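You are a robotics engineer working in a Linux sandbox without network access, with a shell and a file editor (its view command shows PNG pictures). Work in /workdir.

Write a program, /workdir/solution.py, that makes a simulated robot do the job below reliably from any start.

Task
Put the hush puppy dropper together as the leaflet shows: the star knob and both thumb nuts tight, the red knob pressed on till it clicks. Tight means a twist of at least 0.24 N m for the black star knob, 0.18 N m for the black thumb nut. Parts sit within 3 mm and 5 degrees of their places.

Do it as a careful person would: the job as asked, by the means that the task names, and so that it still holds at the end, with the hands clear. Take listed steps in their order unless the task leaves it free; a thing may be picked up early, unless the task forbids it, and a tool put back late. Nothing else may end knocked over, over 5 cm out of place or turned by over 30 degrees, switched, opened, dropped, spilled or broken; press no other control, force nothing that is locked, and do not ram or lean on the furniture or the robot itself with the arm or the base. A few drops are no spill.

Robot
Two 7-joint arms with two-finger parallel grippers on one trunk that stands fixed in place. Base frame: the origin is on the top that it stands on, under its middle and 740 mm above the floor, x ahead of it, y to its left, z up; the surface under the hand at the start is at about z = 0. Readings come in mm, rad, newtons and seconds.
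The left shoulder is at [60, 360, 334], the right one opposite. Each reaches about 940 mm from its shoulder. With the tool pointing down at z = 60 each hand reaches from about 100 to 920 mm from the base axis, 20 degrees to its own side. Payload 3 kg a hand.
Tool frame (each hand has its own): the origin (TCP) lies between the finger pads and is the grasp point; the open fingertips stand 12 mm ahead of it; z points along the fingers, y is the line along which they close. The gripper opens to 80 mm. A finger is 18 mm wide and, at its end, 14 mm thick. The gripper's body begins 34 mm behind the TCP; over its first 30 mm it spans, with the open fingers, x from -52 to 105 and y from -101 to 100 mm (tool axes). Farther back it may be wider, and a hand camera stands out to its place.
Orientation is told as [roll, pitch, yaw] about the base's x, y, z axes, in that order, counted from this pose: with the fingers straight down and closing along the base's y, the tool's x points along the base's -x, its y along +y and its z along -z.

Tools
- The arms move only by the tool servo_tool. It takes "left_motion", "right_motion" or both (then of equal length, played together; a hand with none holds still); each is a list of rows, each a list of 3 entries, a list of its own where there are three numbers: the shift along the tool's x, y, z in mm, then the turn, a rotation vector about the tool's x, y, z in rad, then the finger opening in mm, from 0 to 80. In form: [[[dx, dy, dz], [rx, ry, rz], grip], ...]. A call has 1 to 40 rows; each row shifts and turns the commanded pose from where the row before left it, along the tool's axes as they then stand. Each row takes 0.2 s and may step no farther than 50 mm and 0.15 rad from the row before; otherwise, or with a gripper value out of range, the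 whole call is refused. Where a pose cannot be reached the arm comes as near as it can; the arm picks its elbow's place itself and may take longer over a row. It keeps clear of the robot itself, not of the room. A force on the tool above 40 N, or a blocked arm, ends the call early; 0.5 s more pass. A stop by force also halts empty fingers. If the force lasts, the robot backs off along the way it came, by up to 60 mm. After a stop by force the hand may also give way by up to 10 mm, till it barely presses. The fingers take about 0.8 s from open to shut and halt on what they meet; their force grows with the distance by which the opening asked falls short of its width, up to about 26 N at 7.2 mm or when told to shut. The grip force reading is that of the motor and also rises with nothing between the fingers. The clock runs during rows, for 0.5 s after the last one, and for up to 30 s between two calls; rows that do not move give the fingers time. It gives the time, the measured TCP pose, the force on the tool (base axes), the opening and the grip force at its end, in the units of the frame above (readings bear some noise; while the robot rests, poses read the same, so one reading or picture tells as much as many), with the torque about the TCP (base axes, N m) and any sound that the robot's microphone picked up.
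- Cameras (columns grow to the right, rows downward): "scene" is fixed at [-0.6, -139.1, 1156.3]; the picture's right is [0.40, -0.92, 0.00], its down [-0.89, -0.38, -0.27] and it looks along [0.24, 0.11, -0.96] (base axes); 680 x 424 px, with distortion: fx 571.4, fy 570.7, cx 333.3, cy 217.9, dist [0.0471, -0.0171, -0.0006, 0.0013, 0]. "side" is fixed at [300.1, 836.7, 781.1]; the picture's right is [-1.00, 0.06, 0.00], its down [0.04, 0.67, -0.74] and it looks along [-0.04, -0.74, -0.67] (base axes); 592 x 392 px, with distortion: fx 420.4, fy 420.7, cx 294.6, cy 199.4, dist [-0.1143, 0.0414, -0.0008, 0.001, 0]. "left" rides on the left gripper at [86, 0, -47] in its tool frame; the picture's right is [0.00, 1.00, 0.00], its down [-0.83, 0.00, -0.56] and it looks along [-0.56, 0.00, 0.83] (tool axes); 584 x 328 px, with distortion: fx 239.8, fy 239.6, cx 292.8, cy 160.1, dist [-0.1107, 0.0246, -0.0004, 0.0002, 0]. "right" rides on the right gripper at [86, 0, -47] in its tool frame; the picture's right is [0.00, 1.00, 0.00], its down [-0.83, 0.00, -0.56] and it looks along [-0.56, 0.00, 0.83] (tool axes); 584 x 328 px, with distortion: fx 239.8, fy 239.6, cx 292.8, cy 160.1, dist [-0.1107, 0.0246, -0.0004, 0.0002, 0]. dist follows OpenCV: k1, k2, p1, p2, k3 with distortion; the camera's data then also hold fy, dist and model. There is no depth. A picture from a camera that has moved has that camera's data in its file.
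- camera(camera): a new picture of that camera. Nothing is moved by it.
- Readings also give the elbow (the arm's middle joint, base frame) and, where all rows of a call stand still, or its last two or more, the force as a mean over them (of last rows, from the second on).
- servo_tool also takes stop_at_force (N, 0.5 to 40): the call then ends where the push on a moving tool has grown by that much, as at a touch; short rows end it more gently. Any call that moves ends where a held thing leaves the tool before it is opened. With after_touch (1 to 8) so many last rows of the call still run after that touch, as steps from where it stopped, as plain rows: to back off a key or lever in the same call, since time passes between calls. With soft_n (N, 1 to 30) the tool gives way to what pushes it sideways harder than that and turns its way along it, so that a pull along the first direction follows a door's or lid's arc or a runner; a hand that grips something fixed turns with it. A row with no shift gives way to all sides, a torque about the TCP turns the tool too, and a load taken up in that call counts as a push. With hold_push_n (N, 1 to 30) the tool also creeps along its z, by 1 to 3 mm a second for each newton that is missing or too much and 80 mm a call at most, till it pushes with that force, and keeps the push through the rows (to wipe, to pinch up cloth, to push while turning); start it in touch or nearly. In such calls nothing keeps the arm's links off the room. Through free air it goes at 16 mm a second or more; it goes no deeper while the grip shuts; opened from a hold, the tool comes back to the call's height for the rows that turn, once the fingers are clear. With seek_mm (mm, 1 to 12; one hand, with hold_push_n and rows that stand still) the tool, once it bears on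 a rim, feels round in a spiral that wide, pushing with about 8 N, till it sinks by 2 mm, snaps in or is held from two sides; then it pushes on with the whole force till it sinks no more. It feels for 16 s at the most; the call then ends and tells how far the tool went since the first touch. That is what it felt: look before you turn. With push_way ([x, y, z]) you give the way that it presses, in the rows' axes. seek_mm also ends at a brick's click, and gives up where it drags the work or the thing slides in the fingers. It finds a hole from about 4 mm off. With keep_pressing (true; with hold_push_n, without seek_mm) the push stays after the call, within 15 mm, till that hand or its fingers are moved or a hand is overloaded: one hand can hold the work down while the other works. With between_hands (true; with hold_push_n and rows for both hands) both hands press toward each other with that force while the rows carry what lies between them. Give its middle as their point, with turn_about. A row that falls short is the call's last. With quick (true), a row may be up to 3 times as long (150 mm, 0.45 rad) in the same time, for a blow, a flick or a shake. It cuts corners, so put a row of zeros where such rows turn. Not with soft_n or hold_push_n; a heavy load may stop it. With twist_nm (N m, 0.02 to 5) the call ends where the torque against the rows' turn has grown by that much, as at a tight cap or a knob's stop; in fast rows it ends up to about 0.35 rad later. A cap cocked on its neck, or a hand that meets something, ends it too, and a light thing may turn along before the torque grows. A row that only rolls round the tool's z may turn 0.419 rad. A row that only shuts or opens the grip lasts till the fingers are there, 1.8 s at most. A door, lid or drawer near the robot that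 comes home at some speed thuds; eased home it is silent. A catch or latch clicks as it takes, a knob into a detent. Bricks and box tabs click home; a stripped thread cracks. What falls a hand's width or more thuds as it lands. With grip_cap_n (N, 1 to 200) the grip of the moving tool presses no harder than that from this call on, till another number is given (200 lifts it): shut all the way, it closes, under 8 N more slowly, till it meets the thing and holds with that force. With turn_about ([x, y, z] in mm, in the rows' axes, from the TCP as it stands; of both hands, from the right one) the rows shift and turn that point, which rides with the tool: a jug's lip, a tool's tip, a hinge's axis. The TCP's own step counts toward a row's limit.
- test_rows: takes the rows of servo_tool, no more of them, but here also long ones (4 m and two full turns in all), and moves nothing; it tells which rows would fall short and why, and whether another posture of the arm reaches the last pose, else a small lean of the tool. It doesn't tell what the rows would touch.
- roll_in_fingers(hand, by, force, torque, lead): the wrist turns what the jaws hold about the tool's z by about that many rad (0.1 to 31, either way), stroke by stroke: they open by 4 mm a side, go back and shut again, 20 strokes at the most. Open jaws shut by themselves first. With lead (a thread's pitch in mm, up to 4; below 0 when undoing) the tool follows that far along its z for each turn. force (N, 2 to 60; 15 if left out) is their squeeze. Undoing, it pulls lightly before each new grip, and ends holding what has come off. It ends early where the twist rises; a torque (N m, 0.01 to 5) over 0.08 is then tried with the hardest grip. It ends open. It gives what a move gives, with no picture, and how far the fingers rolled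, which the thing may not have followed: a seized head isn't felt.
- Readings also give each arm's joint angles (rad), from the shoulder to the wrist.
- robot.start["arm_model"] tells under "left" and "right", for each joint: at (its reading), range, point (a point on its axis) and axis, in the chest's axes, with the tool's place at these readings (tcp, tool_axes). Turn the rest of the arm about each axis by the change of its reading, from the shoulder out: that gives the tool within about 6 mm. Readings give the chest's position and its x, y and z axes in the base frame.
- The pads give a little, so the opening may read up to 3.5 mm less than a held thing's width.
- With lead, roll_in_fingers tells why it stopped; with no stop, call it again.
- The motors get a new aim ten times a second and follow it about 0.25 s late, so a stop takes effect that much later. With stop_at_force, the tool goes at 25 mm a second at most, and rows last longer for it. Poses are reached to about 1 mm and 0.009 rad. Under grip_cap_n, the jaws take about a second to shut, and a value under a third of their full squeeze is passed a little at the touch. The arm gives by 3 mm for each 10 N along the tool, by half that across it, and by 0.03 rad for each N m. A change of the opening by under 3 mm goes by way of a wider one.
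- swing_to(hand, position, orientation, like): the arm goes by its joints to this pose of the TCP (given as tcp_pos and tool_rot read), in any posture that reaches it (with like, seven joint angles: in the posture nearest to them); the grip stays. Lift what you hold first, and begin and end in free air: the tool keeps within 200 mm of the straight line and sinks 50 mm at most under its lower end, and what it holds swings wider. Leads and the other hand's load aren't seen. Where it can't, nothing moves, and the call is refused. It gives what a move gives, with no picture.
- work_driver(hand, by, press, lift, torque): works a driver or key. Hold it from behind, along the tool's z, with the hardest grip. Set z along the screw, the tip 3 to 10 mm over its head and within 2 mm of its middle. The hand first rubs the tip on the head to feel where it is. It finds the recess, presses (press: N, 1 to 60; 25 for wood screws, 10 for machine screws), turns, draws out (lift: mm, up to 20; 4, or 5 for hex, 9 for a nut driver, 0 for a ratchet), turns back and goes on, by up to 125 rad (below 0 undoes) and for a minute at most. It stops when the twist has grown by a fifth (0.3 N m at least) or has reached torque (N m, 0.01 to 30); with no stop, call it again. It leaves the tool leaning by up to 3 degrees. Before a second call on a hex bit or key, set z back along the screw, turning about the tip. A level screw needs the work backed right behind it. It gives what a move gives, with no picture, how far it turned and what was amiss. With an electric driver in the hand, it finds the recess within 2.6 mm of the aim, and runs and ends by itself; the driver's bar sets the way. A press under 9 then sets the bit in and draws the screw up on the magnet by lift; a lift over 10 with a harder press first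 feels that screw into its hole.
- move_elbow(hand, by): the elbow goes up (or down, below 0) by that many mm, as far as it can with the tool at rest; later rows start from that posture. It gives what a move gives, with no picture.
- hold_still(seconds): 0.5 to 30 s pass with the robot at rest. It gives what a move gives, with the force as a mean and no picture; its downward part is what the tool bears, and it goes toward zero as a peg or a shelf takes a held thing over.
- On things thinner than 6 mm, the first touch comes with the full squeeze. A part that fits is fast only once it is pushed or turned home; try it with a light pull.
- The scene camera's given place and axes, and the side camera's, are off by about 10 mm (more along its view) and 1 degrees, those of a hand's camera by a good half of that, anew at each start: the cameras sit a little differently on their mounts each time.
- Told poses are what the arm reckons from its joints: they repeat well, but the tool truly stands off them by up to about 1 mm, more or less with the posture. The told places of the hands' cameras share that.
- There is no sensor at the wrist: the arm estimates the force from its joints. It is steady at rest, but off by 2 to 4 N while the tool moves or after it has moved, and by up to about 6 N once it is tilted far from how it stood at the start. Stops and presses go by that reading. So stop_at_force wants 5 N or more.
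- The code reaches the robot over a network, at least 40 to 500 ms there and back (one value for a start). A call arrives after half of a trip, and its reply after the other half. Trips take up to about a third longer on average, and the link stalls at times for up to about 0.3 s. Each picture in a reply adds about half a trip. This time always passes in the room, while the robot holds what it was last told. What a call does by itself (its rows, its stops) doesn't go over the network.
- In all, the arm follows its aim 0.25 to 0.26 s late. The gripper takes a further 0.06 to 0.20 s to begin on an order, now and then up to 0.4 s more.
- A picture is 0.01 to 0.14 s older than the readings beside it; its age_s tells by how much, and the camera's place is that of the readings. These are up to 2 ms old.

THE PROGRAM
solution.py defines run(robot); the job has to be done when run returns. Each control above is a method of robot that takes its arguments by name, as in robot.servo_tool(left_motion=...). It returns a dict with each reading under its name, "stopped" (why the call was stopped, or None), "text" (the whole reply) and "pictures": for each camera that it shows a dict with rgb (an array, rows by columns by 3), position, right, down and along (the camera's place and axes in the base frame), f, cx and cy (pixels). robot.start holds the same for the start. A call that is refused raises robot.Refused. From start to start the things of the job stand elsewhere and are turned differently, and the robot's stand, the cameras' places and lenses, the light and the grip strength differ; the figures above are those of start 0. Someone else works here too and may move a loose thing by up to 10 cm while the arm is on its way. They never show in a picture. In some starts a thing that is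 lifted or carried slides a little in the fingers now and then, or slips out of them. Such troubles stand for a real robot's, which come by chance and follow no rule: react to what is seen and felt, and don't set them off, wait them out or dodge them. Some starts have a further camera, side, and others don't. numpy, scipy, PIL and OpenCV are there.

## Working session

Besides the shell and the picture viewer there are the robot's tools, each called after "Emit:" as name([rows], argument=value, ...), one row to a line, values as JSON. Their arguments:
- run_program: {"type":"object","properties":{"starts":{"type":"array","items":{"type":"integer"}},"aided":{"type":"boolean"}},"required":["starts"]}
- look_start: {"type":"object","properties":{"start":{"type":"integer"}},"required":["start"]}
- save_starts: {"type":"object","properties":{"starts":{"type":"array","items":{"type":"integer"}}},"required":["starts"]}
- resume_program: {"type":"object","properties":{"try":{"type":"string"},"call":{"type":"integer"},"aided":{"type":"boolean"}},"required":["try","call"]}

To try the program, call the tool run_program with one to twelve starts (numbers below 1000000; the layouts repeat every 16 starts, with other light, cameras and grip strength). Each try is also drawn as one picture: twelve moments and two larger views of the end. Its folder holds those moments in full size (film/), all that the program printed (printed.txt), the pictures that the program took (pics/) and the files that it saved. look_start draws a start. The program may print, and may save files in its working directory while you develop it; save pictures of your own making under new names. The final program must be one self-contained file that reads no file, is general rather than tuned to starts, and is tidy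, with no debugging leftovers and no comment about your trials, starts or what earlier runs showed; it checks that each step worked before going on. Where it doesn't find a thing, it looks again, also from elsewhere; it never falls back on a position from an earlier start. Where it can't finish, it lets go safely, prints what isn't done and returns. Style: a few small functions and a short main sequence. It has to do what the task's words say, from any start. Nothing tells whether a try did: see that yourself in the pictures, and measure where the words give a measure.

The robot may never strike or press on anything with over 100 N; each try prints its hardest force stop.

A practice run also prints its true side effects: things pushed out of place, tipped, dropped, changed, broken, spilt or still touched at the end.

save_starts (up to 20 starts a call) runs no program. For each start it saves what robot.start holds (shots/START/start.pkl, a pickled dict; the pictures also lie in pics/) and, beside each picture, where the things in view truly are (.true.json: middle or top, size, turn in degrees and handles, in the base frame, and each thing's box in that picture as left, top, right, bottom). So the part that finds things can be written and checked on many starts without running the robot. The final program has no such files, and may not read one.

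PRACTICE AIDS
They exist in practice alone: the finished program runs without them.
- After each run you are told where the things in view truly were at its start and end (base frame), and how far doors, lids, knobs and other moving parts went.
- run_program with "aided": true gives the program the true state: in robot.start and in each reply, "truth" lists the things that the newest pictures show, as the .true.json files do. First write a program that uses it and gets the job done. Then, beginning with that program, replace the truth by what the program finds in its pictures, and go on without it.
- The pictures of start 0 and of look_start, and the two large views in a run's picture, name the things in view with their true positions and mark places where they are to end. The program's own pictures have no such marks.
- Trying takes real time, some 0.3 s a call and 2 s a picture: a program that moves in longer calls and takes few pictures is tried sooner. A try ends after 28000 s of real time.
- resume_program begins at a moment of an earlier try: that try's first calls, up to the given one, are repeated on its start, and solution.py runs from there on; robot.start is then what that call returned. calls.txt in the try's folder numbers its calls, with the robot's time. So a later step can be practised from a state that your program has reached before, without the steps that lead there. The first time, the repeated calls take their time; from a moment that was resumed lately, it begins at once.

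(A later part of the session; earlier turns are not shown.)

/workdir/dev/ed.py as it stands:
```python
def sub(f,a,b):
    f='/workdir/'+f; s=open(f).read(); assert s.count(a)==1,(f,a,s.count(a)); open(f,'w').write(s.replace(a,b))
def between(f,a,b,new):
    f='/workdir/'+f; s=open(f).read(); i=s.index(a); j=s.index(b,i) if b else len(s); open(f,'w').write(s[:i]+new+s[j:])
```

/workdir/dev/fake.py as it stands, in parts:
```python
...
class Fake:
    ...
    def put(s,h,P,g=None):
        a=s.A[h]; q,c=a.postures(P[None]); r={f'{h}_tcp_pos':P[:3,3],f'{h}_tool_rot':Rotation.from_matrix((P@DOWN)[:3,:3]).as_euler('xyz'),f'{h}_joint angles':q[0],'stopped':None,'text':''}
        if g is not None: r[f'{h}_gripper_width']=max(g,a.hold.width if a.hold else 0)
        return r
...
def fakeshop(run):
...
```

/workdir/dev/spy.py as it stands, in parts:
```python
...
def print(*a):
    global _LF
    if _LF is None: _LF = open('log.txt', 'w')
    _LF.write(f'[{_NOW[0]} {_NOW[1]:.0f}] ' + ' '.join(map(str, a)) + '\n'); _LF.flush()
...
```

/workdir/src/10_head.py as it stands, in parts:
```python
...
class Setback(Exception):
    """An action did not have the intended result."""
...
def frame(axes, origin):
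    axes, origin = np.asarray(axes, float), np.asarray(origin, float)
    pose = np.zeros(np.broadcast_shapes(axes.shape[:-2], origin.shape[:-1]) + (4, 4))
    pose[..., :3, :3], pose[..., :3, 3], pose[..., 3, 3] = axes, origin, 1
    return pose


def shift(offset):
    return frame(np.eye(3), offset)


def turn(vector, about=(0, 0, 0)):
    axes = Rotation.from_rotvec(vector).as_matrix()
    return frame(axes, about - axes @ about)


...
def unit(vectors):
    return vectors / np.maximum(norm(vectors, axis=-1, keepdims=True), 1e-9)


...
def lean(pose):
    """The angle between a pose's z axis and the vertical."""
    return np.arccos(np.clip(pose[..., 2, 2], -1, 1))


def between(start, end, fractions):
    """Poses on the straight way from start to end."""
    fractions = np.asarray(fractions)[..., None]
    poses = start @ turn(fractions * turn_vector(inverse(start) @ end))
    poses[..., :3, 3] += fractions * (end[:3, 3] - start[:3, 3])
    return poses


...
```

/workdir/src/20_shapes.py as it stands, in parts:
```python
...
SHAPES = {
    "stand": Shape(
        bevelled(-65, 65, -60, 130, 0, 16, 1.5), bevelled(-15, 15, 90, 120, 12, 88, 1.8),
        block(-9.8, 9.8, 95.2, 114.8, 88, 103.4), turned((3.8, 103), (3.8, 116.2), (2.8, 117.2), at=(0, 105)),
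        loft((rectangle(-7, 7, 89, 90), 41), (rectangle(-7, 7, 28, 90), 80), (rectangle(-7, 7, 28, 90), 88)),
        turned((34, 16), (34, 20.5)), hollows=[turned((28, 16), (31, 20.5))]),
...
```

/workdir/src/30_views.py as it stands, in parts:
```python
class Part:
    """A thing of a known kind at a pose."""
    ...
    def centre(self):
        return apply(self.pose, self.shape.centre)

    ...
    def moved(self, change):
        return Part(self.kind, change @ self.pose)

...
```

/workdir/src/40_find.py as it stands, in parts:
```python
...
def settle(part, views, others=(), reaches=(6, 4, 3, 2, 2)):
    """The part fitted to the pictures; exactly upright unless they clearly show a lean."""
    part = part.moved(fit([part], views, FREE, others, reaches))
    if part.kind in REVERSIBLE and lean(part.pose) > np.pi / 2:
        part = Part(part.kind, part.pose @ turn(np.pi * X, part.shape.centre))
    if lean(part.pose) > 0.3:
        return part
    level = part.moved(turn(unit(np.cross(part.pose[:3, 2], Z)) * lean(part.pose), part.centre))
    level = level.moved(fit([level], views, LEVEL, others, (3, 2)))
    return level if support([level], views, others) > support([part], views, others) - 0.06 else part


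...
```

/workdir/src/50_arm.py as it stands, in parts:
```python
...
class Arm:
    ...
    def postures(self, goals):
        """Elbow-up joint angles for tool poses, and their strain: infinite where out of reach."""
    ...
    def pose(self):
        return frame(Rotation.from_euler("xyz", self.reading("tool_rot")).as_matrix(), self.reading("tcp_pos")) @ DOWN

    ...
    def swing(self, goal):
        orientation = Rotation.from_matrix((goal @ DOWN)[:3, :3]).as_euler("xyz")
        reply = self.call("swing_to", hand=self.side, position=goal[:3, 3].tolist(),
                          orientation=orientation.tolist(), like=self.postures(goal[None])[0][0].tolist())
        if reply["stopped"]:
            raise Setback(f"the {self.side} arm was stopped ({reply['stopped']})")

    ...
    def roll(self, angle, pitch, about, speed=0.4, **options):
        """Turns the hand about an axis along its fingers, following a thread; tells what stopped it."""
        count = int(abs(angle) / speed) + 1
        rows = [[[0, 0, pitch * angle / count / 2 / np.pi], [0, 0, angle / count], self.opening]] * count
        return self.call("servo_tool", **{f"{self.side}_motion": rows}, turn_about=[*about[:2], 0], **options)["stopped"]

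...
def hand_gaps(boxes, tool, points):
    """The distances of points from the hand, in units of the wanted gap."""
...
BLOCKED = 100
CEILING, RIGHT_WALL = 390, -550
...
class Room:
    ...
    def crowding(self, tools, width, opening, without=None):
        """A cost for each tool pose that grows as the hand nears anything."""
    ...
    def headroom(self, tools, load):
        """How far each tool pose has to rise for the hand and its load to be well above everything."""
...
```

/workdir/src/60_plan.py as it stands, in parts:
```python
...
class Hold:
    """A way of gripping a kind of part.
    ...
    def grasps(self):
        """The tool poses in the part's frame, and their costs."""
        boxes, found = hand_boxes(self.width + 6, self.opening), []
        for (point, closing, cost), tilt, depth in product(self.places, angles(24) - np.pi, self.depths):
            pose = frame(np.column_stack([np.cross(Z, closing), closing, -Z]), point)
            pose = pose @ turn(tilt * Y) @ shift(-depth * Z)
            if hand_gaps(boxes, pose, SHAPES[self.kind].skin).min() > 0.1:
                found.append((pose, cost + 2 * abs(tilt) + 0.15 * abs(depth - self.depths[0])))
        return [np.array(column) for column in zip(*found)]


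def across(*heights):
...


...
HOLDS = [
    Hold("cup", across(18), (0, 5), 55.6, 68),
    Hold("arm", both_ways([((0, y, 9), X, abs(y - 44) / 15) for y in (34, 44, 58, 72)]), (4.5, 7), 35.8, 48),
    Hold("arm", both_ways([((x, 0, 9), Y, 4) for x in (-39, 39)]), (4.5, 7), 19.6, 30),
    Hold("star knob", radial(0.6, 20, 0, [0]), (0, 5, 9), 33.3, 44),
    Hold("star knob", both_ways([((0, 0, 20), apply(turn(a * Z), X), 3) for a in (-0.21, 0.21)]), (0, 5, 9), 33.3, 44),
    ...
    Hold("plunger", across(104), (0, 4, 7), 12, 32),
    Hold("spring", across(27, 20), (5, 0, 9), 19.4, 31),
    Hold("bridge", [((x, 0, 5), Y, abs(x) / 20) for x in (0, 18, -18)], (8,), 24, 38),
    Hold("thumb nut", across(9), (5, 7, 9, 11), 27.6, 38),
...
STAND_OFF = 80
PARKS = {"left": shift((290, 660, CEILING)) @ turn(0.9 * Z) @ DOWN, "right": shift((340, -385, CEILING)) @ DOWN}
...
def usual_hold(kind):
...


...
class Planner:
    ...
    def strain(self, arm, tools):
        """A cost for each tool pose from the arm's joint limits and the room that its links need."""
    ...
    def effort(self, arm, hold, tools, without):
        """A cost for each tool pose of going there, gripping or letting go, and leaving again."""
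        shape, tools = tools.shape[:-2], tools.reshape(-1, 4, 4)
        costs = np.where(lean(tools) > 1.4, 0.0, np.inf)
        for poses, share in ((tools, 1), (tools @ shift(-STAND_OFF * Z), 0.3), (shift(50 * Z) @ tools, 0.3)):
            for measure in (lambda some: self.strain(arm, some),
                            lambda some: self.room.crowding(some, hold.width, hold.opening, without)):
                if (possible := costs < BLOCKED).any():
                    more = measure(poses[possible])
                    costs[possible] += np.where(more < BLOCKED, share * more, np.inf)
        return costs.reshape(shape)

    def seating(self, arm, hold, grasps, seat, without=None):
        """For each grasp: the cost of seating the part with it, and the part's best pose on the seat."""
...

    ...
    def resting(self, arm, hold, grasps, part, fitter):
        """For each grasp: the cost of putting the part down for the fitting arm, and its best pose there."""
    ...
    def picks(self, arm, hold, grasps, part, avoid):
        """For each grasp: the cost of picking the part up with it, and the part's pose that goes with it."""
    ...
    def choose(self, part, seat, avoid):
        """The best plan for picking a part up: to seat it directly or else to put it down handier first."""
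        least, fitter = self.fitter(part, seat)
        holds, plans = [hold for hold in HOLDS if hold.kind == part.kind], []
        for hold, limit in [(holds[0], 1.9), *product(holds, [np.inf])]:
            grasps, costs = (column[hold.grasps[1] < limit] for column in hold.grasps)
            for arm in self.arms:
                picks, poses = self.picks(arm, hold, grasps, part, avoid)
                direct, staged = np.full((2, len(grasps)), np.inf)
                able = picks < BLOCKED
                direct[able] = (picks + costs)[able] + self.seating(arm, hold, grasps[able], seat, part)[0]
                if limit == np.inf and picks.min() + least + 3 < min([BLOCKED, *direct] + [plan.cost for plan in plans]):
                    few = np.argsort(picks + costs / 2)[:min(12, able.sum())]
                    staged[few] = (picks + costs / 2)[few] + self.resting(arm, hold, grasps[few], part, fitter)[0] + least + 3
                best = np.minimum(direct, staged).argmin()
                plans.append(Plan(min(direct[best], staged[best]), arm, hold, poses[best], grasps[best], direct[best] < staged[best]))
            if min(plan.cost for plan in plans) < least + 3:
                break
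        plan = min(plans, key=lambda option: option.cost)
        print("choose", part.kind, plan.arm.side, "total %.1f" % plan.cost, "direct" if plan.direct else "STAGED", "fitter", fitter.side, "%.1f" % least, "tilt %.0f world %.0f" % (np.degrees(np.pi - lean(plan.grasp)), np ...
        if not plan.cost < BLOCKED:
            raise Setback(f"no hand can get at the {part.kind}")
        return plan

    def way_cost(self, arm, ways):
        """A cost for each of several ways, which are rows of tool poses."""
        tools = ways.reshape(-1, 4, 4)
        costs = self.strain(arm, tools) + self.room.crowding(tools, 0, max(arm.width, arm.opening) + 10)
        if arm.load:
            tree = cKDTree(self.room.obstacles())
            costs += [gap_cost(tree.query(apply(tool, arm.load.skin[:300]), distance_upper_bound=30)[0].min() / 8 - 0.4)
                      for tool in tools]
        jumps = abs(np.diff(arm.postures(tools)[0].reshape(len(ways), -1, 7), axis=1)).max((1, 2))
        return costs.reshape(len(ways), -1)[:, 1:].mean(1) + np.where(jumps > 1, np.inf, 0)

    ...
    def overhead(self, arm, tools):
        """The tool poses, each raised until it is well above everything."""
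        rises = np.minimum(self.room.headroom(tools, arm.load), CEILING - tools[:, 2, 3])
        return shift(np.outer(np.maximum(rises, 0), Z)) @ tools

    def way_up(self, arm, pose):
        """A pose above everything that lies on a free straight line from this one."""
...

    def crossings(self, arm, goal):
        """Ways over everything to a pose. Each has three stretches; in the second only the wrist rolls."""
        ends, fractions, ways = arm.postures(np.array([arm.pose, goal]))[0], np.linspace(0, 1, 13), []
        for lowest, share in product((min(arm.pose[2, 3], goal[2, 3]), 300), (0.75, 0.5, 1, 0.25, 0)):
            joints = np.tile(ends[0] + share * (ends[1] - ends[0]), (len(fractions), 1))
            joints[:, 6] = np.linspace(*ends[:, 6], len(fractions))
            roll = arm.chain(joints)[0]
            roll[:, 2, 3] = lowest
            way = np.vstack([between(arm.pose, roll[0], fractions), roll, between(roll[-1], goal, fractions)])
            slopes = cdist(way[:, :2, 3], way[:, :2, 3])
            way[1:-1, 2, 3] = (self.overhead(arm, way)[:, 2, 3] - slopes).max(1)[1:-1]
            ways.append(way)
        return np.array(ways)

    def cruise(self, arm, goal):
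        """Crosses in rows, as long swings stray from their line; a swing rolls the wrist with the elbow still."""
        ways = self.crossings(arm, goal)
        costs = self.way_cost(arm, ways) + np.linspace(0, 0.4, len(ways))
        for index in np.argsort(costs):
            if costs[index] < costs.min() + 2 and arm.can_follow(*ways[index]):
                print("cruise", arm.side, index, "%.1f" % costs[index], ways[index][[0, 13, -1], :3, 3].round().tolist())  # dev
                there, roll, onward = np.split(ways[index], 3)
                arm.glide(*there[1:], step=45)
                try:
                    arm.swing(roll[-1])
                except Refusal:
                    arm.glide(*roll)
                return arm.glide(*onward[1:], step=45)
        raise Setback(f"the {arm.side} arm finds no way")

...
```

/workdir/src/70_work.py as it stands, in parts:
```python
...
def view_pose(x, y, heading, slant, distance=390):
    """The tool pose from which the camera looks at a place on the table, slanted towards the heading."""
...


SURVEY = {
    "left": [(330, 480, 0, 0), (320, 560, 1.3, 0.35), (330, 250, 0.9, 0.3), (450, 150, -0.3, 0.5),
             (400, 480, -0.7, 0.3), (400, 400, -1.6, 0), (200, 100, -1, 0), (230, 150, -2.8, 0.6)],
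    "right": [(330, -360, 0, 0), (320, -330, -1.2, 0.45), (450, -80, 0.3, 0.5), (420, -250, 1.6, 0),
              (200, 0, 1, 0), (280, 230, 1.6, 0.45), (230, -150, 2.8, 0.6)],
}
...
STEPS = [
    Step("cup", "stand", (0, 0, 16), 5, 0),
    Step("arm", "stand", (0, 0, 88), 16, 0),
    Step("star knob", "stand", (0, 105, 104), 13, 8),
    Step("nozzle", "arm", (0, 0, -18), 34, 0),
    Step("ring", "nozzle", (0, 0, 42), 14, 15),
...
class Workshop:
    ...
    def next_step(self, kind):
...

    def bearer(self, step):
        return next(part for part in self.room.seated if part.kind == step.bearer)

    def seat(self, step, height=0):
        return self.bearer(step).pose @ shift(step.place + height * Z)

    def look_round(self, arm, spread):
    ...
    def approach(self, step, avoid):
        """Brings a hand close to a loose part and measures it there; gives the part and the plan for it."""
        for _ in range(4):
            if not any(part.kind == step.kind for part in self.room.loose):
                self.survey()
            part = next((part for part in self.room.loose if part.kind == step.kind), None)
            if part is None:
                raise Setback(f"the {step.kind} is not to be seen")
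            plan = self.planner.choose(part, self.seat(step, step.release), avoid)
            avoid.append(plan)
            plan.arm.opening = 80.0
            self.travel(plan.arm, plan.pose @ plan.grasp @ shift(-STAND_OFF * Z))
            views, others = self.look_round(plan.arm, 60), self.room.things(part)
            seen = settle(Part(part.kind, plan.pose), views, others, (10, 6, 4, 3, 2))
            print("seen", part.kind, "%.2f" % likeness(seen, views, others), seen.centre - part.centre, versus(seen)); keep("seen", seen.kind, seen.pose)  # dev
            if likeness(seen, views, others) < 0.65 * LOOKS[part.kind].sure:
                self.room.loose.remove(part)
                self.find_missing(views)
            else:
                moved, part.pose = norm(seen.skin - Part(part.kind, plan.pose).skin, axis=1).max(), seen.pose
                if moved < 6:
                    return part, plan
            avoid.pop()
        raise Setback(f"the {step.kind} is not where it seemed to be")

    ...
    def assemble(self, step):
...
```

```bash
cd /workdir && cat > /tmp/e.py <<'E'
exec(open('/workdir/dev/ed.py').read())
A,P,W='src/50_arm.py','src/60_plan.py','src/70_work.py'
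sub(W,'''        return next(part for part in self.room.seated if part.kind == step.bearer)
''','''        return next((part for part in self.room.seated if part.kind == step.bearer), None)
''')
sub(W,'''        return self.bearer(step).pose @ shift(step.place + height * Z)
''','''        base = self.bearer(step).pose if self.bearer(step) else self.seat(self.next_step(step.bearer))
        return base @ shift(step.place + height * Z)
''')
E
python3 /tmp/e.py; export OMP_NUM_THREADS=1 OPENBLAS_NUM_THREADS=1; cat > /tmp/t.py <<'E'
NOFAKE=1
exec(open('/workdir/dev/fake.py').read())
w,f=fakeshop('015_start14')
for a in w.arms: a.readings.update(f.put(a.side,view_pose(*SURVEY[a.side][-1]) if a.side=='right' else PARKS['left']))
_c=w.planner.cruise
def cruise(arm,goal):
    try: _c(arm,goal)
    except Setback:
        ways=w.planner.crossings(arm,goal); print(arm.pose,goal,w.planner.way_cost(arm,ways))
        for k in (0,1):
            q,c=arm.postures(ways[k]); print(np.column_stack([ways[k][:,:3,3],q,c])[::2])
        sys.exit()
w.planner.cruise=cruise
w.assemble(STEPS[0])
E
python3 dev/fake.py 007_start4 015_start11 008_start13 > /tmp/o2 2>&1 & python3 /tmp/t.py; python3 dev/fake.py 015_start14 007_start15; wait; cat /tmp/o2
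```

```text
choose cup right total 3.7 direct fitter right 2.8 tilt 30 world 29 [ 0. -2. 22.]
[[   0.94   -0.33    0.    355.41]
 [  -0.33   -0.94    0.   -194.59]
 [   0.      0.     -1.    275.65]
 [   0.      0.      0.      1.  ]] [[   0.84   -0.24    0.48  385.12]
 [  -0.29   -0.96    0.03 -187.56]
 [   0.45   -0.16   -0.88  193.55]
 [   0.      0.      0.      1.  ]] [inf inf inf inf inf inf inf inf inf inf]
[[ 355.41 -194.59  275.65    0.51   -0.59   -0.      2.79   -0.      0.94   -2.29    0.2 ]
 [ 367.24 -195.35  263.79    0.51   -0.57    0.      2.82   -0.09    0.83   -2.32    0.24]
 [ 379.07 -196.12  251.94    0.51   -0.53    0.01    2.85   -0.2     0.72   -2.33    0.29]
 [ 390.9  -196.88  240.08    0.48   -0.49    0.02    2.88   -0.33    0.59   -2.33    0.35]
 [ 402.73 -197.65  228.23    0.42   -0.44    0.05    2.9    -0.49    0.46   -2.3     0.4 ]
 [ 414.56 -198.41  216.37    0.3    -0.38    0.12    2.9    -0.72    0.33   -2.21    0.41]
 [ 426.39 -199.17  204.52    0.11   -0.31    0.24    2.87   -1.07    0.21   -2.01    0.35]
 [ 426.39 -199.17  204.52    0.11   -0.31    0.24    2.87   -1.07    0.21   -1.95    0.35]
 [ 426.39 -199.16  204.52    0.11   -0.31    0.24    2.87   -1.07    0.21   -1.81    0.35]
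 [ 426.39 -199.15  204.52    0.11   -0.31    0.24    2.87   -1.07    0.21   -1.68    0.35]
 [ 426.4  -199.14  204.52    0.11   -0.31    0.24    2.87   -1.07    0.21   -1.55    0.35]
 [ 426.4  -199.13  204.52    0.11   -0.31    0.24    2.87   -1.07    0.21   -1.41    0.35]
 [ 426.4  -199.13  204.51    0.11   -0.31    0.24    2.87   -1.07    0.21   -1.28    0.35]
 [ 426.4  -199.12  204.51    0.11   -0.31    0.24    2.87   -1.07    0.21   -1.21    0.35]
 [ 419.52 -197.19  211.48    0.13   -0.35    0.24    2.9    -0.96    0.2    -1.34    0.44]
 [ 412.64 -195.27  218.41    0.17   -0.4     0.22    2.94   -0.86    0.19   -1.47    0.53]
 [ 405.76 -193.34  225.28    0.24   -0.44    0.16    2.94   -0.8     0.21   -1.56     inf]
 [ 398.88 -191.41  232.06    0.32   -0.49    0.1     2.94   -0.76    0.24   -1.65     inf]
 [ 392.   -189.49  238.71    0.39   -0.53    0.04    2.94   -0.71    0.27   -1.73     inf]
 [ 385.12 -187.56  193.55    0.1    -0.38    0.27    2.94   -1.01    0.06   -1.49     inf]]
[[ 355.41 -194.59  275.65    0.51   -0.59   -0.      2.79   -0.      0.94   -2.29    0.2 ]
 [ 366.49 -197.74  264.13    0.51   -0.56    0.      2.82   -0.08    0.85   -2.3     0.23]
 [ 377.57 -200.9   252.6     0.5    -0.53    0.01    2.84   -0.17    0.76   -2.29    0.27]
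 [ 388.65 -204.05  241.08    0.47   -0.49    0.01    2.86   -0.27    0.66   -2.28    0.3 ]
 [ 399.74 -207.21  229.56    0.44   -0.45    0.03    2.87   -0.39    0.56   -2.24    0.34]
 [ 410.82 -210.36  218.04    0.38   -0.4     0.06    2.88   -0.54    0.46   -2.18    0.36]
 [ 421.9  -213.51  206.52    0.29   -0.34    0.1     2.88   -0.75    0.37   -2.07    0.35]
 [ 421.9  -213.51  206.52    0.29   -0.34    0.1     2.88   -0.75    0.37   -2.01    0.35]
 [ 421.9  -213.5   206.52    0.29   -0.34    0.1     2.88   -0.75    0.37   -1.87    0.35]
 [ 421.9  -213.49  206.52    0.29   -0.34    0.1     2.88   -0.75    0.37   -1.74    0.35]
 [ 421.9  -213.48  206.52    0.29   -0.34    0.1     2.88   -0.75    0.37   -1.61    0.35]
 [ 421.91 -213.48  206.52    0.29   -0.34    0.1     2.88   -0.75    0.37   -1.48    0.35]
 [ 421.91 -213.47  206.52    0.29   -0.34    0.1     2.88   -0.75    0.37   -1.34    0.35]
 [ 421.92 -213.46  206.51    0.29   -0.34    0.1     2.88   -0.75    0.37   -1.28    0.35]
 [ 415.78 -209.15  213.54    0.29   -0.38    0.11    2.9    -0.73    0.35   -1.37    0.42]
 [ 409.65 -204.83  220.45    0.29   -0.42    0.12    2.93   -0.7     0.33   -1.46    0.5 ]
 [ 403.52 -200.51  227.18    0.32   -0.46    0.1     2.94   -0.69    0.32   -1.55     inf]
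 [ 397.38 -196.19  233.64    0.36   -0.5     0.07    2.94   -0.69    0.31   -1.63     inf]
 [ 391.25 -191.88  239.71    0.41   -0.54    0.03    2.94   -0.68    0.3    -1.72     inf]
 [ 385.12 -187.56  193.55    0.1    -0.38    0.27    2.94   -1.01    0.06   -1.49     inf]]
015_start14
   Setback with the cup: the right arm finds no way
   make room thumb nut [207.96 273.95   8.64]
   sim 565 cpu 83
007_start15
   choose nozzle left total 20.0 STAGED fitter left 0.3 tilt 75 world 52 [ 0.  9. 41.]
   cruise left 2 6.6 [[372.0, -297.0, 84.0], [337.0, 52.0, 278.0], [337.0, 52.0, 272.0]]
   thumb nut ['strain left [ 366. -239.  205.] 116']
   sim 648 cpu 73
007_start4
   make room thumb nut [318.05 100.89   9.89]
   choose spring right total 72.7 STAGED fitter right 1.3 tilt 90 world 6 [ 0.  9. 27.]
   sim 628 cpu 86
015_start11
   choose thumb nut left total 12.9 direct fitter right 0.1 tilt 15 world 15 [ 0.  2. 18.]
   sim 524 cpu 55
008_start13
   make room red knob [432.5   61.66  20.42]
   choose red knob right total 9.6 direct fitter right 0.0 tilt 15 world 15 [ 0.  0. 22.]
   choose star knob left total 8.3 direct fitter right 0.0 tilt 90 world 16 [ 1. -5. 20.]
   sim 650 cpu 71
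```

```bash
cd /workdir && export OMP_NUM_THREADS=1 OPENBLAS_NUM_THREADS=1; cat > /tmp/t.py <<'E'
NOFAKE=1
exec(open('/workdir/dev/fake.py').read())
w,f=fakeshop('015_start14'); pl=w.planner
part=next(p for p in w.room.loose if p.kind=='cup'); plan=pl.choose(part,w.seat(STEPS[0]),[]); arm=plan.arm; pose=plan.pose@plan.grasp@shift(-80*Z)
righted = pose @ turn(np.cross(Z, -pose[2, :3]) / 2)
W=between(pose,shift((90,0,90))@righted,np.linspace(0,1,9)); q,c=arm.postures(W); print(np.column_stack([W[:,:3,3],q,c]))
w,f=fakeshop('007_start4'); pl=w.planner
for step in STEPS[:7]:
    w.room.loose.remove(next(p for p in w.room.loose if p.kind==step.kind)); w.room.seated.append(Part(step.kind,w.seat(step)))
part=next(p for p in w.room.loose if p.kind=='spring'); print(part.centre,part.pose[:3,2]); hold=usual_hold('spring'); G,base=hold.grasps
for arm in w.arms:
    pk,poses=pl.picks(arm,hold,G,part,[]); ok=np.flatnonzero(pk<BLOCKED); rs,tg=pl.resting(arm,hold,G[ok],part,w.arms[1]); st=pl.seating(arm,hold,G[ok],w.seat(STEPS[7],8),part)[0]; st2=pl.seating(arm,hold,G[ok],w.seat(STEPS[7],45),part)[0]
    for i,r,t,s,s2 in zip(ok,rs,tg,st,st2): print(arm.side,'tilt %.0f'%np.degrees(np.pi-lean(G[i])),G[i,:3,3].round(),'x',G[i,:3,0].round(1),'pick %.1f rest %.1f lean %.0f seat %.1f %.1f'%(pk[i],r,np.degrees(lean(t)),s,s2))
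E
python3 /tmp/t.py
```

```text
choose cup right total 3.7 direct fitter right 2.8 tilt 30 world 29 [ 0. -2. 22.]
[[ 295.12 -187.56   97.14    0.07   -0.12    0.51    2.94   -2.18    0.23   -0.13    0.61]
 [ 306.37 -187.56  108.39   -0.15   -0.16    0.67    2.91   -2.12    0.13   -0.23    0.58]
 [ 317.62 -187.56  119.64   -0.83   -0.72    1.37    2.94   -1.26   -0.48   -0.91     inf]
 [ 328.87 -187.56  130.89   -0.65   -0.42    1.07    2.94   -1.41   -0.21   -0.95     inf]
 [ 340.12 -187.56  142.14    0.05   -0.27    0.34    2.94   -1.18    0.04   -1.3      inf]
 [ 351.37 -187.56  153.39    0.3    -0.3     0.11    2.94   -0.88    0.11   -1.59     inf]
 [ 362.62 -187.56  164.64    0.4    -0.33    0.04    2.94   -0.64    0.18   -1.8      inf]
 [ 373.87 -187.56  175.89    0.43   -0.34    0.04    2.94   -0.45    0.24   -1.97     inf]
 [ 385.12 -187.56  187.14    0.44   -0.34    0.04    2.94   -0.31    0.3    -2.1      inf]]
[ 461.27 -190.22    7.66] [-0.01 -0.99  0.11]
left tilt 105 [ 0.  9. 25.] x [ 0.  -0.3 -1. ] pick 76.3 rest 10.4 lean 80 seat inf inf
left tilt 90 [ 0.  9. 27.] x [ 0.  0. -1.] pick 57.0 rest 10.2 lean 80 seat inf inf
left tilt 90 [ 0. -9. 27.] x [0. 0. 1.] pick 56.1 rest inf lean 0 seat inf inf
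left tilt 105 [ 0. -9. 25.] x [ 0.  -0.3  1. ] pick 76.7 rest inf lean 0 seat inf inf
left tilt 105 [ 0.  9. 18.] x [ 0.  -0.3 -1. ] pick 88.1 rest 10.4 lean 80 seat inf inf
left tilt 90 [ 0.  5. 20.] x [ 0.  0. -1.] pick 75.5 rest 10.2 lean 80 seat inf inf
left tilt 90 [ 0.  9. 20.] x [ 0.  0. -1.] pick 73.3 rest 10.2 lean 80 seat inf inf
left tilt 90 [ 0. -5. 20.] x [0. 0. 1.] pick 74.6 rest inf lean 0 seat inf inf
left tilt 90 [ 0. -9. 20.] x [0. 0. 1.] pick 72.4 rest inf lean 0 seat inf inf
left tilt 105 [ 0. -9. 18.] x [ 0.  -0.3  1. ] pick 88.4 rest inf lean 0 seat inf inf
right tilt 105 [ 0.  9. 25.] x [ 0.  -0.3 -1. ] pick 94.6 rest 10.3 lean 80 seat inf inf
right tilt 90 [ 0.  9. 27.] x [ 0.  0. -1.] pick 56.2 rest 10.3 lean 80 seat inf inf
right tilt 90 [ 0. -9. 27.] x [0. 0. 1.] pick 98.3 rest inf lean 0 seat inf inf
right tilt 105 [ 0. -9. 25.] x [ 0.  -0.3  1. ] pick 75.8 rest inf lean 0 seat inf inf
right tilt 90 [ 0.  5. 20.] x [ 0.  0. -1.] pick 74.6 rest 10.3 lean 80 seat inf inf
right tilt 90 [ 0.  9. 20.] x [ 0.  0. -1.] pick 72.4 rest 10.3 lean 80 seat inf inf
right tilt 75 [ 0.  9. 22.] x [ 0.   0.3 -1. ] pick 99.1 rest 10.3 lean 80 seat inf 2.4
right tilt 90 [ 0. -5. 20.] x [0. 0. 1.] pick 89.9 rest inf lean 0 seat inf inf
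right tilt 90 [ 0. -9. 20.] x [0. 0. 1.] pick 88.3 rest inf lean 0 seat inf inf
right tilt 105 [ 0. -9. 18.] x [ 0.  -0.3  1. ] pick 87.4 rest inf lean 0 seat inf inf
```

View /workdir/shots/4/pics/000_scene.png

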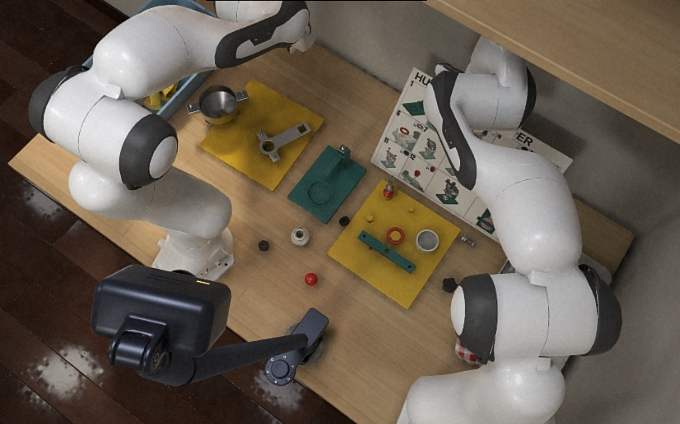

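```bash
cd /workdir && cat > /tmp/e.py <<'E'
exec(open('/workdir/dev/ed.py').read())
A,P,W='src/50_arm.py','src/60_plan.py','src/70_work.py'
sub(P,'''across(27, 20), (5, 0, 9), 19.4, 31),''','''across(27, 20), (5, 0, 9), 19.4, 31),
    Hold("spring", [((0, 0, 16.2), Z, 3)], (5, 9, 12, 14), 32.5, 43),''')
sub(P,'''            pose = frame(np.column_stack([np.cross(Z, closing), closing, -Z]), point)
            pose = pose @ turn(tilt * Y) @ shift(-depth * Z)
            if hand_gaps(boxes, pose, SHAPES[self.kind].skin).min() > 0.1:
''','''            along = X if closing[2] else -Z
            pose = frame(np.column_stack([np.cross(closing, along), closing, along]), point)
            pose = pose @ turn(tilt * Y) @ shift(-depth * Z)
            if (along[2] or abs(tilt) < 0.1) and hand_gaps(boxes, pose, SHAPES[self.kind].skin).min() > 0.1:
''')
between(P,'        righted = pose @ turn(np.cross(Z, -pose[2, :3]) / 2)','    def crossings','''        options = []
        for reach, rightings in ((0, [0]), (90, [0, 0.5]), (160, [0.5, 1])):
            ends = [shift((*offset, reach)) @ pose @ turn(righting * np.cross(Z, -pose[2, :3]))
                    for offset in circle(reach, angles(8 if reach else 1)) for righting in rightings]
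            tops = self.overhead(arm, np.array(ends))
            ways = np.array([between(pose, top, np.linspace(0, 1, 9)) for top in tops])
            options += zip(self.way_cost(arm, ways) + reach / 300, tops)
            cost, top = min(options, key=lambda option: option[0])
            if cost < 1.8:
                break
        return top

''')
sub(P,'''        rises = np.minimum(self.room.headroom(tools, arm.load), CEILING - tools[:, 2, 3])
        return shift(np.outer(np.maximum(rises, 0), Z)) @ tools''','''        rises = np.minimum(np.maximum(self.room.headroom(tools, arm.load), 0), CEILING - tools[:, 2, 3])
        return shift(np.outer(rises, Z)) @ tools''')
sub(P,'''        raise Setback(f"the {arm.side} arm finds no way")''','''        arm.swing(arm.pose)
        raise Setback(f"the {arm.side} arm finds no way")''')
E
python3 /tmp/e.py; export OMP_NUM_THREADS=1 OPENBLAS_NUM_THREADS=1; sed -i 's/TRIES=3/TRIES=5/' dev/fake.py
python3 dev/fake.py 007_start4 007_start9 007_start7 > /tmp/o2 2>&1 &  python3 dev/fake.py 015_start14 007_start15 007_start5; wait; cat /tmp/o2; python3 - <<'E'
exec(open('/workdir/dev/lib.py').read())
for s in SURVEY: print([view_pose(*v)[:3,3].round().tolist() for v in SURVEY[s]])
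E
```

```text
015_start14
   Setback with the cup: the right arm finds no way
   make room thumb nut [207.96 273.95   8.64]
   sim 568 cpu 83
007_start15
   choose nozzle left total 20.0 STAGED fitter left 0.3 tilt 75 world 52 [ 0.  9. 41.]
   cruise left 2 7.2 [[236.0, -447.0, 139.0], [176.0, -160.0, 102.0], [176.0, -160.0, 102.0]]
   nozzle ['strain left [ 201. -280.  128.] 111']
   cruise left 2 6.6 [[372.0, -297.0, 84.0], [337.0, 52.0, 278.0], [337.0, 52.0, 272.0]]
   thumb nut ['strain left [ 366. -239.  205.] 116']
   sim 648 cpu 76
007_start5
   sim 570 cpu 78
007_start4
   make room thumb nut [318.05 100.89   9.89]
   choose spring right total 72.7 STAGED fitter right 1.3 tilt 90 world 6 [ 0.  9. 27.]
   sim 628 cpu 85
007_start9
   choose thumb nut right total 7.9 direct fitter right 0.1 tilt 15 world 15 [ 0.  2. 16.]
   cruise right 4 3.6 [[350.0, 139.0, 305.0], [350.0, 139.0, 305.0], [208.0, 388.0, 187.0]]
   thumb nut ['strain right [208. 388. 187.] 112']
   sim 603 cpu 68
007_start7
   sim 548 cpu 52
[[376.0, 480.0, 303.0], [304.0, 501.0, 300.0], [302.0, 214.0, 303.0], [350.0, 181.0, 288.0], [365.0, 509.0, 303.0], [399.0, 354.0, 303.0], [225.0, 61.0, 303.0], [355.0, 195.0, 276.0]]
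[[376.0, -360.0, 303.0], [287.0, -246.0, 292.0], [350.0, -111.0, 288.0], [419.0, -204.0, 303.0], [225.0, 39.0, 303.0], [283.0, 140.0, 292.0], [355.0, -195.0, 276.0]]
```

```bash
cd /workdir && cat > /tmp/e.py <<'E'
exec(open('/workdir/dev/ed.py').read())
A,P,W='src/50_arm.py','src/60_plan.py','src/70_work.py'
sub(P,'''                    costs[possible] += np.where(more < BLOCKED, share * more, np.inf)
''','''                    costs[possible] += np.where(more < BLOCKED, share * more, np.inf)
        if (possible := costs < BLOCKED).any():
            costs[possible] += np.minimum(0.3 * self.strain(arm, self.overhead(arm, tools[possible] @ shift(-STAND_OFF * Z))), 4)
''')
sub(P,'''        return costs.reshape(len(ways), -1)[:, 1:].mean(1) + np.where(jumps > 1, np.inf, 0)''',
'''        costs = costs.reshape(len(ways), -1)[:, 1:]
        return costs.mean(1) + 5 * (costs.max(1) > BLOCKED) + np.where(jumps > 1, np.inf, 0)''')
E
python3 /tmp/e.py; export OMP_NUM_THREADS=1 OPENBLAS_NUM_THREADS=1; cat > /tmp/t.py <<'E'
NOFAKE=1
exec(open('/workdir/dev/fake.py').read())
def detail(run,n):
  w,f=fakeshop(run); pl=w.planner
  for step in STEPS[:n]:
    w.room.loose.remove(next(p for p in w.room.loose if p.kind==step.kind)); w.room.seated.append(Part(step.kind,w.seat(step)))
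  part=next(p for p in w.room.loose if p.kind==STEPS[n].kind); print(part.centre,part.pose[:3,2])
  for hold in [h for h in HOLDS if h.kind==part.kind]:
    G,base=hold.grasps
    for arm in w.arms:
      pk,poses=pl.picks(arm,hold,G,part,[]); ok=np.argsort(pk)[:4]; rs,tg=pl.resting(arm,hold,G[ok],part,w.arms[1]); 
      for i,r,t in zip(ok,rs,tg):
        T=(poses[i]@G[i])[None]; print(hold.width,len(G),arm.side,'tilt %.0f'%np.degrees(np.pi-lean(G[i])),G[i,:3,3].round(),'z',T[0,:3,2].round(1),'x',T[0,:3,0].round(1),'pick %.1f (strain %.1f crowd %.1f) rest %.1f lean %.0f'%(pk[i],pl.strain(arm,T)[0],w.room.crowding(T,hold.width,hold.opening,part)[0],r,np.degrees(lean(t))))
detail(sys.argv[1],int(sys.argv[2]))
E
cp /tmp/t.py dev/detail.py; python3 dev/detail.py 007_start4 7 | tail -8 > /tmp/o2 & python3 dev/detail.py 007_start15 3; wait; cat /tmp/o2
```

```text
[ 226.45 -458.5    26.97] [ 0.51  0.62 -0.6 ]
46 60 left tilt 75 [ 0.  9. 41.] z [-0.5 -0.6 -0.6] x [-0.4 -0.5  0.8] pick 4.5 (strain 2.1 crowd 0.3) rest 14.5 lean 70
46 60 left tilt 75 [ 0.  5. 40.] z [-0.5 -0.6 -0.6] x [-0.4 -0.5  0.8] pick 5.0 (strain 2.4 crowd 0.5) rest 14.5 lean 70
46 60 left tilt 90 [ 0.  9. 39.] z [-0.4 -0.5 -0.8] x [-0.5 -0.6  0.6] pick 6.5 (strain 2.8 crowd 0.4) rest 14.1 lean 70
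46 60 left tilt 75 [ 0.  0. 39.] z [-0.5 -0.6 -0.6] x [-0.4 -0.5  0.8] pick 6.5 (strain 2.8 crowd 1.5) rest 14.6 lean 70
46 60 right tilt 75 [ 0.  9. 41.] z [-0.7 -0.4 -0.6] x [-0.3 -0.5  0.8] pick 3.0 (strain 0.5 crowd 1.8) rest 12.1 lean 70
46 60 right tilt 180 [ 0.  0. 30.] z [ 0.5  0.6 -0.6] x [-0.4 -0.5 -0.8] pick inf (strain 103.5 crowd 102.0) rest inf lean 0
46 60 right tilt 150 [ 0.  4. 31.] z [ 0.3  0.3 -0.9] x [-0.6 -0.7 -0.4] pick inf (strain inf crowd 4.1) rest 15.5 lean 130
46 60 right tilt 165 [ 0.  2. 30.] z [ 0.4  0.5 -0.8] x [-0.5 -0.6 -0.6] pick inf (strain inf crowd 102.0) rest inf lean 0
30 20 left tilt 90 [ 0.  8. 52.] z [-0.4 -0.5 -0.8] x [-0.5 -0.6  0.6] pick 5.8 (strain 2.3 crowd 0.4) rest 14.2 lean 70
30 20 left tilt 90 [ 0.  4. 52.] z [-0.4 -0.5 -0.8] x [-0.5 -0.6  0.6] pick 6.4 (strain 2.6 crowd 0.7) rest 14.2 lean 70
30 20 left tilt 75 [ 0.  8. 54.] z [-0.5 -0.6 -0.6] x [-0.4 -0.5  0.8] pick inf (strain 1.7 crowd 102.0) rest 14.5 lean 85
30 20 left tilt 60 [ 0.  7. 56.] z [-0.6 -0.7 -0.4] x [-0.3 -0.3  0.9] pick inf (strain 103.1 crowd 102.0) rest 14.3 lean 85
30 20 right tilt 90 [ 0.  4. 52.] z [-0.4 -0.5 -0.8] x [-0.5 -0.6  0.6] pick inf (strain inf crowd 0.7) rest 11.8 lean 85
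30 20 right tilt 90 [ 0.  8. 52.] z [-0.4 -0.5 -0.8] x [-0.5 -0.6  0.6] pick inf (strain inf crowd 0.4) rest 11.7 lean 85
30 20 right tilt 75 [ 0.  8. 54.] z [-0.5 -0.6 -0.6] x [-0.4 -0.5  0.8] pick inf (strain 0.5 crowd 102.0) rest 11.6 lean 70
30 20 right tilt 60 [ 0.  7. 56.] z [-0.6 -0.7 -0.4] x [-0.3 -0.3  0.9] pick inf (strain 102.0 crowd 102.0) rest 11.9 lean 85
32.5 4 left tilt 90 [-5.  0. 16.] z [-1.  0.  0.] x [-0.  -0.1 -1. ] pick inf (strain inf crowd 102.3) rest inf lean 0
32.5 4 left tilt 90 [-9.  0. 16.] z [-1.  0.  0.] x [-0.  -0.1 -1. ] pick inf (strain inf crowd 102.5) rest inf lean 0
32.5 4 left tilt 90 [-12.   0.  16.] z [-1.  0.  0.] x [-0.  -0.1 -1. ] pick inf (strain inf crowd 102.7) rest inf lean 0
32.5 4 left tilt 90 [-14.   0.  16.] z [-1.  0.  0.] x [-0.  -0.1 -1. ] pick inf (strain inf crowd 102.8) rest inf lean 0
32.5 4 right tilt 90 [-5.  0. 16.] z [-1.  0.  0.] x [-0.  -0.1 -1. ] pick inf (strain 0.3 crowd 102.3) rest inf lean 0
32.5 4 right tilt 90 [-9.  0. 16.] z [-1.  0.  0.] x [-0.  -0.1 -1. ] pick inf (strain 0.2 crowd 102.5) rest inf lean 0
32.5 4 right tilt 90 [-12.   0.  16.] z [-1.  0.  0.] x [-0.  -0.1 -1. ] pick inf (strain 0.2 crowd 102.7) rest inf lean 0
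32.5 4 right tilt 90 [-14.   0.  16.] z [-1.  0.  0.] x [-0.  -0.1 -1. ] pick inf (strain 0.2 crowd 102.8) rest inf lean 0
```

View /workdir/shots/15/pics/000_scene.png

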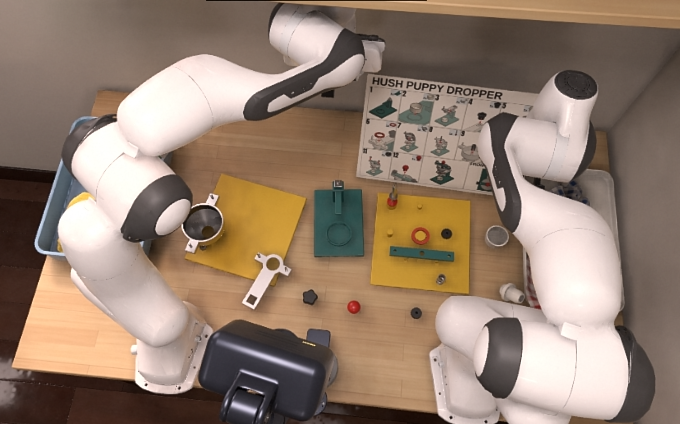

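```bash
cd /workdir && cat > /tmp/e.py <<'E'
exec(open('/workdir/dev/ed.py').read())
F,A,P,W='src/40_find.py','src/50_arm.py','src/60_plan.py','src/70_work.py'
sub(F,'exactly upright unless they clearly show a lean.','exactly upright or flat unless they clearly show a lean.')
sub(F,'''    if lean(part.pose) > 0.3:
        return part
    level = part.moved(turn(unit(np.cross(part.pose[:3, 2], Z)) * lean(part.pose), part.centre))
''','''    skew = (lean(part.pose) + np.pi / 4) % (np.pi / 2) - np.pi / 4
    if abs(skew) > 0.3:
        return part
    level = part.moved(turn(unit(np.cross(part.pose[:3, 2], Z)) * skew, part.centre))
''')
sub(W,'''        for _ in range(4):
            if not any(part.kind''','''        for tolerance in (1.5, 2.5, 4, 6):
            if not any(part.kind''')
sub(W,'if moved < 6:','if moved < (6 if plan.cost < 6 else tolerance):')
E
python3 /tmp/e.py; export OMP_NUM_THREADS=1 OPENBLAS_NUM_THREADS=1; rm runs/007_start4/room.pkl
python3 dev/fake.py 007_start4 007_start9 > /tmp/o2 2>&1 &  python3 dev/fake.py 015_start14 007_start15; wait; cat /tmp/o2; python3 dev/detail.py 007_start4 7 | cut -c1-150
```

```text
015_start14
   make room thumb nut [207.96 273.95   8.64]
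   sim 564 cpu 87
007_start15
   choose nozzle left total 21.2 STAGED fitter left 0.3 tilt 75 world 52 [ 0.  9. 41.]
   cruise left 2 12.2 [[236.0, -447.0, 139.0], [176.0, -160.0, 102.0], [176.0, -160.0, 102.0]]
   nozzle ['strain left [ 201. -280.  128.] 111']
   sim 615 cpu 79
hopper missed
007_start4
   choose cup left total inf STAGED fitter right 2.8 tilt 45 world 45 [ 0.  0. 18.]
   Setback with the cup: no hand can get at the cup
   choose cup left total inf STAGED fitter right 2.8 tilt 45 world 45 [ 0.  0. 18.]
   Setback with the cup: no hand can get at the cup
   choose cup left total inf STAGED fitter right 2.8 tilt 45 world 45 [ 0.  0. 18.]
   Setback with the cup: no hand can get at the cup
   choose cup left total inf STAGED fitter right 2.8 tilt 45 world 45 [ 0.  0. 18.]
   Setback with the cup: no hand can get at the cup
   choose cup left total inf STAGED fitter right 2.8 tilt 45 world 45 [ 0.  0. 18.]
   Setback with the cup: no hand can get at the cup
   FAILED cup
   make room thumb nut [317.62 102.38   7.54]
   choose ring left total inf STAGED fitter right 0.1 tilt 30 world 30 [19.  5. 12.]
   Setback with the ring: no hand can get at the ring
   choose ring left total inf STAGED fitter right 0.1 tilt 30 world 30 [19.  5. 12.]
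   Setback with the ring: no hand can get at the ring
   choose ring left total inf STAGED fitter right 0.1 tilt 30 world 30 [19.  5. 12.]
   Setback with the ring: no hand can get at the ring
   choose ring left total inf STAGED fitter right 0.1 tilt 30 world 30 [19.  5. 12.]
   Setback with the ring: no hand can get at the ring
   choose ring left total inf STAGED fitter right 0.1 tilt 30 world 30 [19.  5. 12.]
   Setback with the ring: no hand can get at the ring
   FAILED ring
   sim 538 cpu 98
007_start9
   choose thumb nut right total 9.6 direct fitter right 0.1 tilt 15 world 15 [ 0.  2. 16.]
   cruise right 4 8.6 [[350.0, 139.0, 305.0], [350.0, 139.0, 305.0], [208.0, 388.0, 187.0]]
   thumb nut ['strain right [208. 388. 187.] 112']
   sim 603 cpu 73
[358.45 358.45  16.  ] [0. 0. 1.]
19.4 144 left tilt 30 [ 0. -4. 35.] z [-0.5 -0.1 -0.9] x [-0.8 -0.2  0.5] pick 0.4 (strain 0.2 crowd 0.0) rest 5.0 lean 0
19.4 144 left tilt 30 [ 0. -2. 31.] z [-0.4 -0.2 -0.9] x [-0.8 -0.4  0.5] pick 0.4 (strain 0.2 crowd 0.0) rest 5.0 lean 0
19.4 144 left tilt 30 [ 0. -4. 28.] z [-0.4 -0.2 -0.9] x [-0.8 -0.4  0.5] pick 0.4 (strain 0.2 crowd 0.0) rest 5.0 lean 0
19.4 144 left tilt 45 [ 0. -6. 33.] z [-0.6 -0.4 -0.7] x [-0.6 -0.4  0.7] pick 0.5 (strain 0.1 crowd 0.0) rest 4.9 lean 0
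19.4 144 right tilt 180 [ 0.  0. 22.] z [ 0. -0.  1.] x [ 0. -1. -0.] pick inf (strain inf crowd 102.0) rest inf lean 0
19.4 144 right tilt 180 [ 0.  0. 27.] z [ 0. -0.  1.] x [ 0. -1. -0.] pick inf (strain inf crowd 102.0) rest inf lean 0
19.4 144 right tilt 180 [ 0.  0. 18.] z [ 0. -0.  1.] x [ 0. -1. -0.] pick inf (strain inf crowd 102.0) rest inf lean 0
19.4 144 right tilt 165 [ 0.  1. 22.] z [ 0.  -0.3  1. ] x [ 0.  -1.  -0.3] pick inf (strain inf crowd 102.0) rest inf lean 0
32.5 4 left tilt 90 [-5.  0. 16.] z [1. 0. 0.] x [0. 1. 0.] pick inf (strain inf crowd 102.0) rest inf lean 0
32.5 4 left tilt 90 [-9.  0. 16.] z [1. 0. 0.] x [0. 1. 0.] pick inf (strain inf crowd 102.0) rest inf lean 0
32.5 4 left tilt 90 [-12.   0.  16.] z [1. 0. 0.] x [0. 1. 0.] pick inf (strain inf crowd 102.0) rest inf lean 0
32.5 4 left tilt 90 [-14.   0.  16.] z [1. 0. 0.] x [0. 1. 0.] pick inf (strain inf crowd 102.0) rest inf lean 0
32.5 4 right tilt 90 [-5.  0. 16.] z [1. 0. 0.] x [0. 1. 0.] pick inf (strain 181.2 crowd 102.0) rest inf lean 0
32.5 4 right tilt 90 [-9.  0. 16.] z [1. 0. 0.] x [0. 1. 0.] pick inf (strain 194.9 crowd 102.0) rest inf lean 0
32.5 4 right tilt 90 [-12.   0.  16.] z [1. 0. 0.] x [0. 1. 0.] pick inf (strain 206.4 crowd 102.0) rest inf lean 0
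32.5 4 right tilt 90 [-14.   0.  16.] z [1. 0. 0.] x [0. 1. 0.] pick inf (strain 214.8 crowd 102.0) rest inf lean 0
```

```bash
cd /workdir && cat > /tmp/e.py <<'E'
exec(open('/workdir/dev/ed.py').read())
F,A,P,W='src/40_find.py','src/50_arm.py','src/60_plan.py','src/70_work.py'
sub(P,'''        for lowest, share in product((min(arm.pose[2, 3], goal[2, 3]), 300), (0.75, 0.5, 1, 0.25, 0)):
''','''        low = min(arm.pose[2, 3], goal[2, 3])
        for (ahead, height), share in product(((0, low), (0, 300), (420, low)), (0.75, 0.5, 1, 0.25, 0)):
''')
sub(P,'''            roll[:, 2, 3] = lowest
''','''            roll[:, 0, 3], roll[:, 2, 3] = max(roll[0, 0, 3], ahead), height
''')
sub(P,'np.linspace(0, 0.4, len(ways))','np.linspace(0, 0.6, len(ways))')
sub(P,'''        if not plan.cost < BLOCKED:
            raise Setback(f"no hand can get at the {part.kind}")
''','')
sub(W,'''            avoid.append(plan)
''','''            if not plan.cost < BLOCKED:
                self.room.loose.remove(part)
                raise Setback(f"no hand can get at the {part.kind}")
            avoid.append(plan)
''')
E
python3 /tmp/e.py; export OMP_NUM_THREADS=1 OPENBLAS_NUM_THREADS=1; ls runs/007_start4/pics | wc -l; cat > /tmp/t.py <<'E'
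NOFAKE=1
exec(open('/workdir/dev/fake.py').read())
w,f=fakeshop('007_start9'); pl=w.planner
for step in STEPS[:9]:
    w.room.loose.remove(next(p for p in w.room.loose if p.kind==step.kind)); w.room.seated.append(Part(step.kind,w.seat(step)))
part=max((p for p in w.room.loose if p.kind=='thumb nut'),key=lambda p:p.centre[1]); print(part.centre)
plan=pl.choose(part,w.seat(STEPS[9]),[]); arm=plan.arm; pose=plan.pose@plan.grasp@shift(-80*Z); print(pose)
for off in [(0,0,90),(90,0,90),(64,-64,90),(160,0,160)]:
    W=between(pose,shift(off)@pose,np.linspace(0,1,9)); print(off,pl.strain(arm,W),w.room.crowding(W,0,90),pl.way_cost(arm,W[None]))
print(pl.way_up(arm,pose)[:3,3])
E
python3 dev/fake.py 007_start15 > /tmp/o2 2>&1 & python3 /tmp/t.py; wait; cat /tmp/o2
```

```text
36
[186.68 303.35   7.56]
choose thumb nut right total 9.6 direct fitter right 0.2 tilt 15 world 15 [ 0.  2. 16.]
[[  0.93  -0.26  -0.25 208.43]
 [ -0.25  -0.97   0.07 297.51]
 [ -0.26   0.    -0.97  92.55]
 [  0.     0.     0.     1.  ]]
(0, 0, 90) [1.75 1.64 1.77 2.06 2.37 2.66 3.09 3.53 3.92] [  1.33 102.   102.   102.   102.   102.   102.   101.71   0.91] [96.96]
(90, 0, 90) [  1.75   1.35   1.39   1.52   1.5    1.55 101.76 101.61   1.13] [  1.33 102.   102.   102.   102.   102.   102.   102.   102.  ] [133.48]
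(64, -64, 90) [  1.75   1.33   1.45   1.89 102.28 102.16   1.55   0.88   0.97] [  1.33 102.   102.   102.   102.   102.   102.   102.   102.  ] [133.56]
(160, 0, 160) [1.75 1.36 1.54 1.61 1.57 0.7  0.2  0.06 0.04] [  1.33 102.   102.   102.   102.   102.     0.45   0.96   0.  ] [69.81]
[208.43 387.51 186.59]
007_start15
   choose nozzle left total 21.2 STAGED fitter left 0.3 tilt 75 world 52 [ 0.  9. 41.]
   sim 614 cpu 89
```

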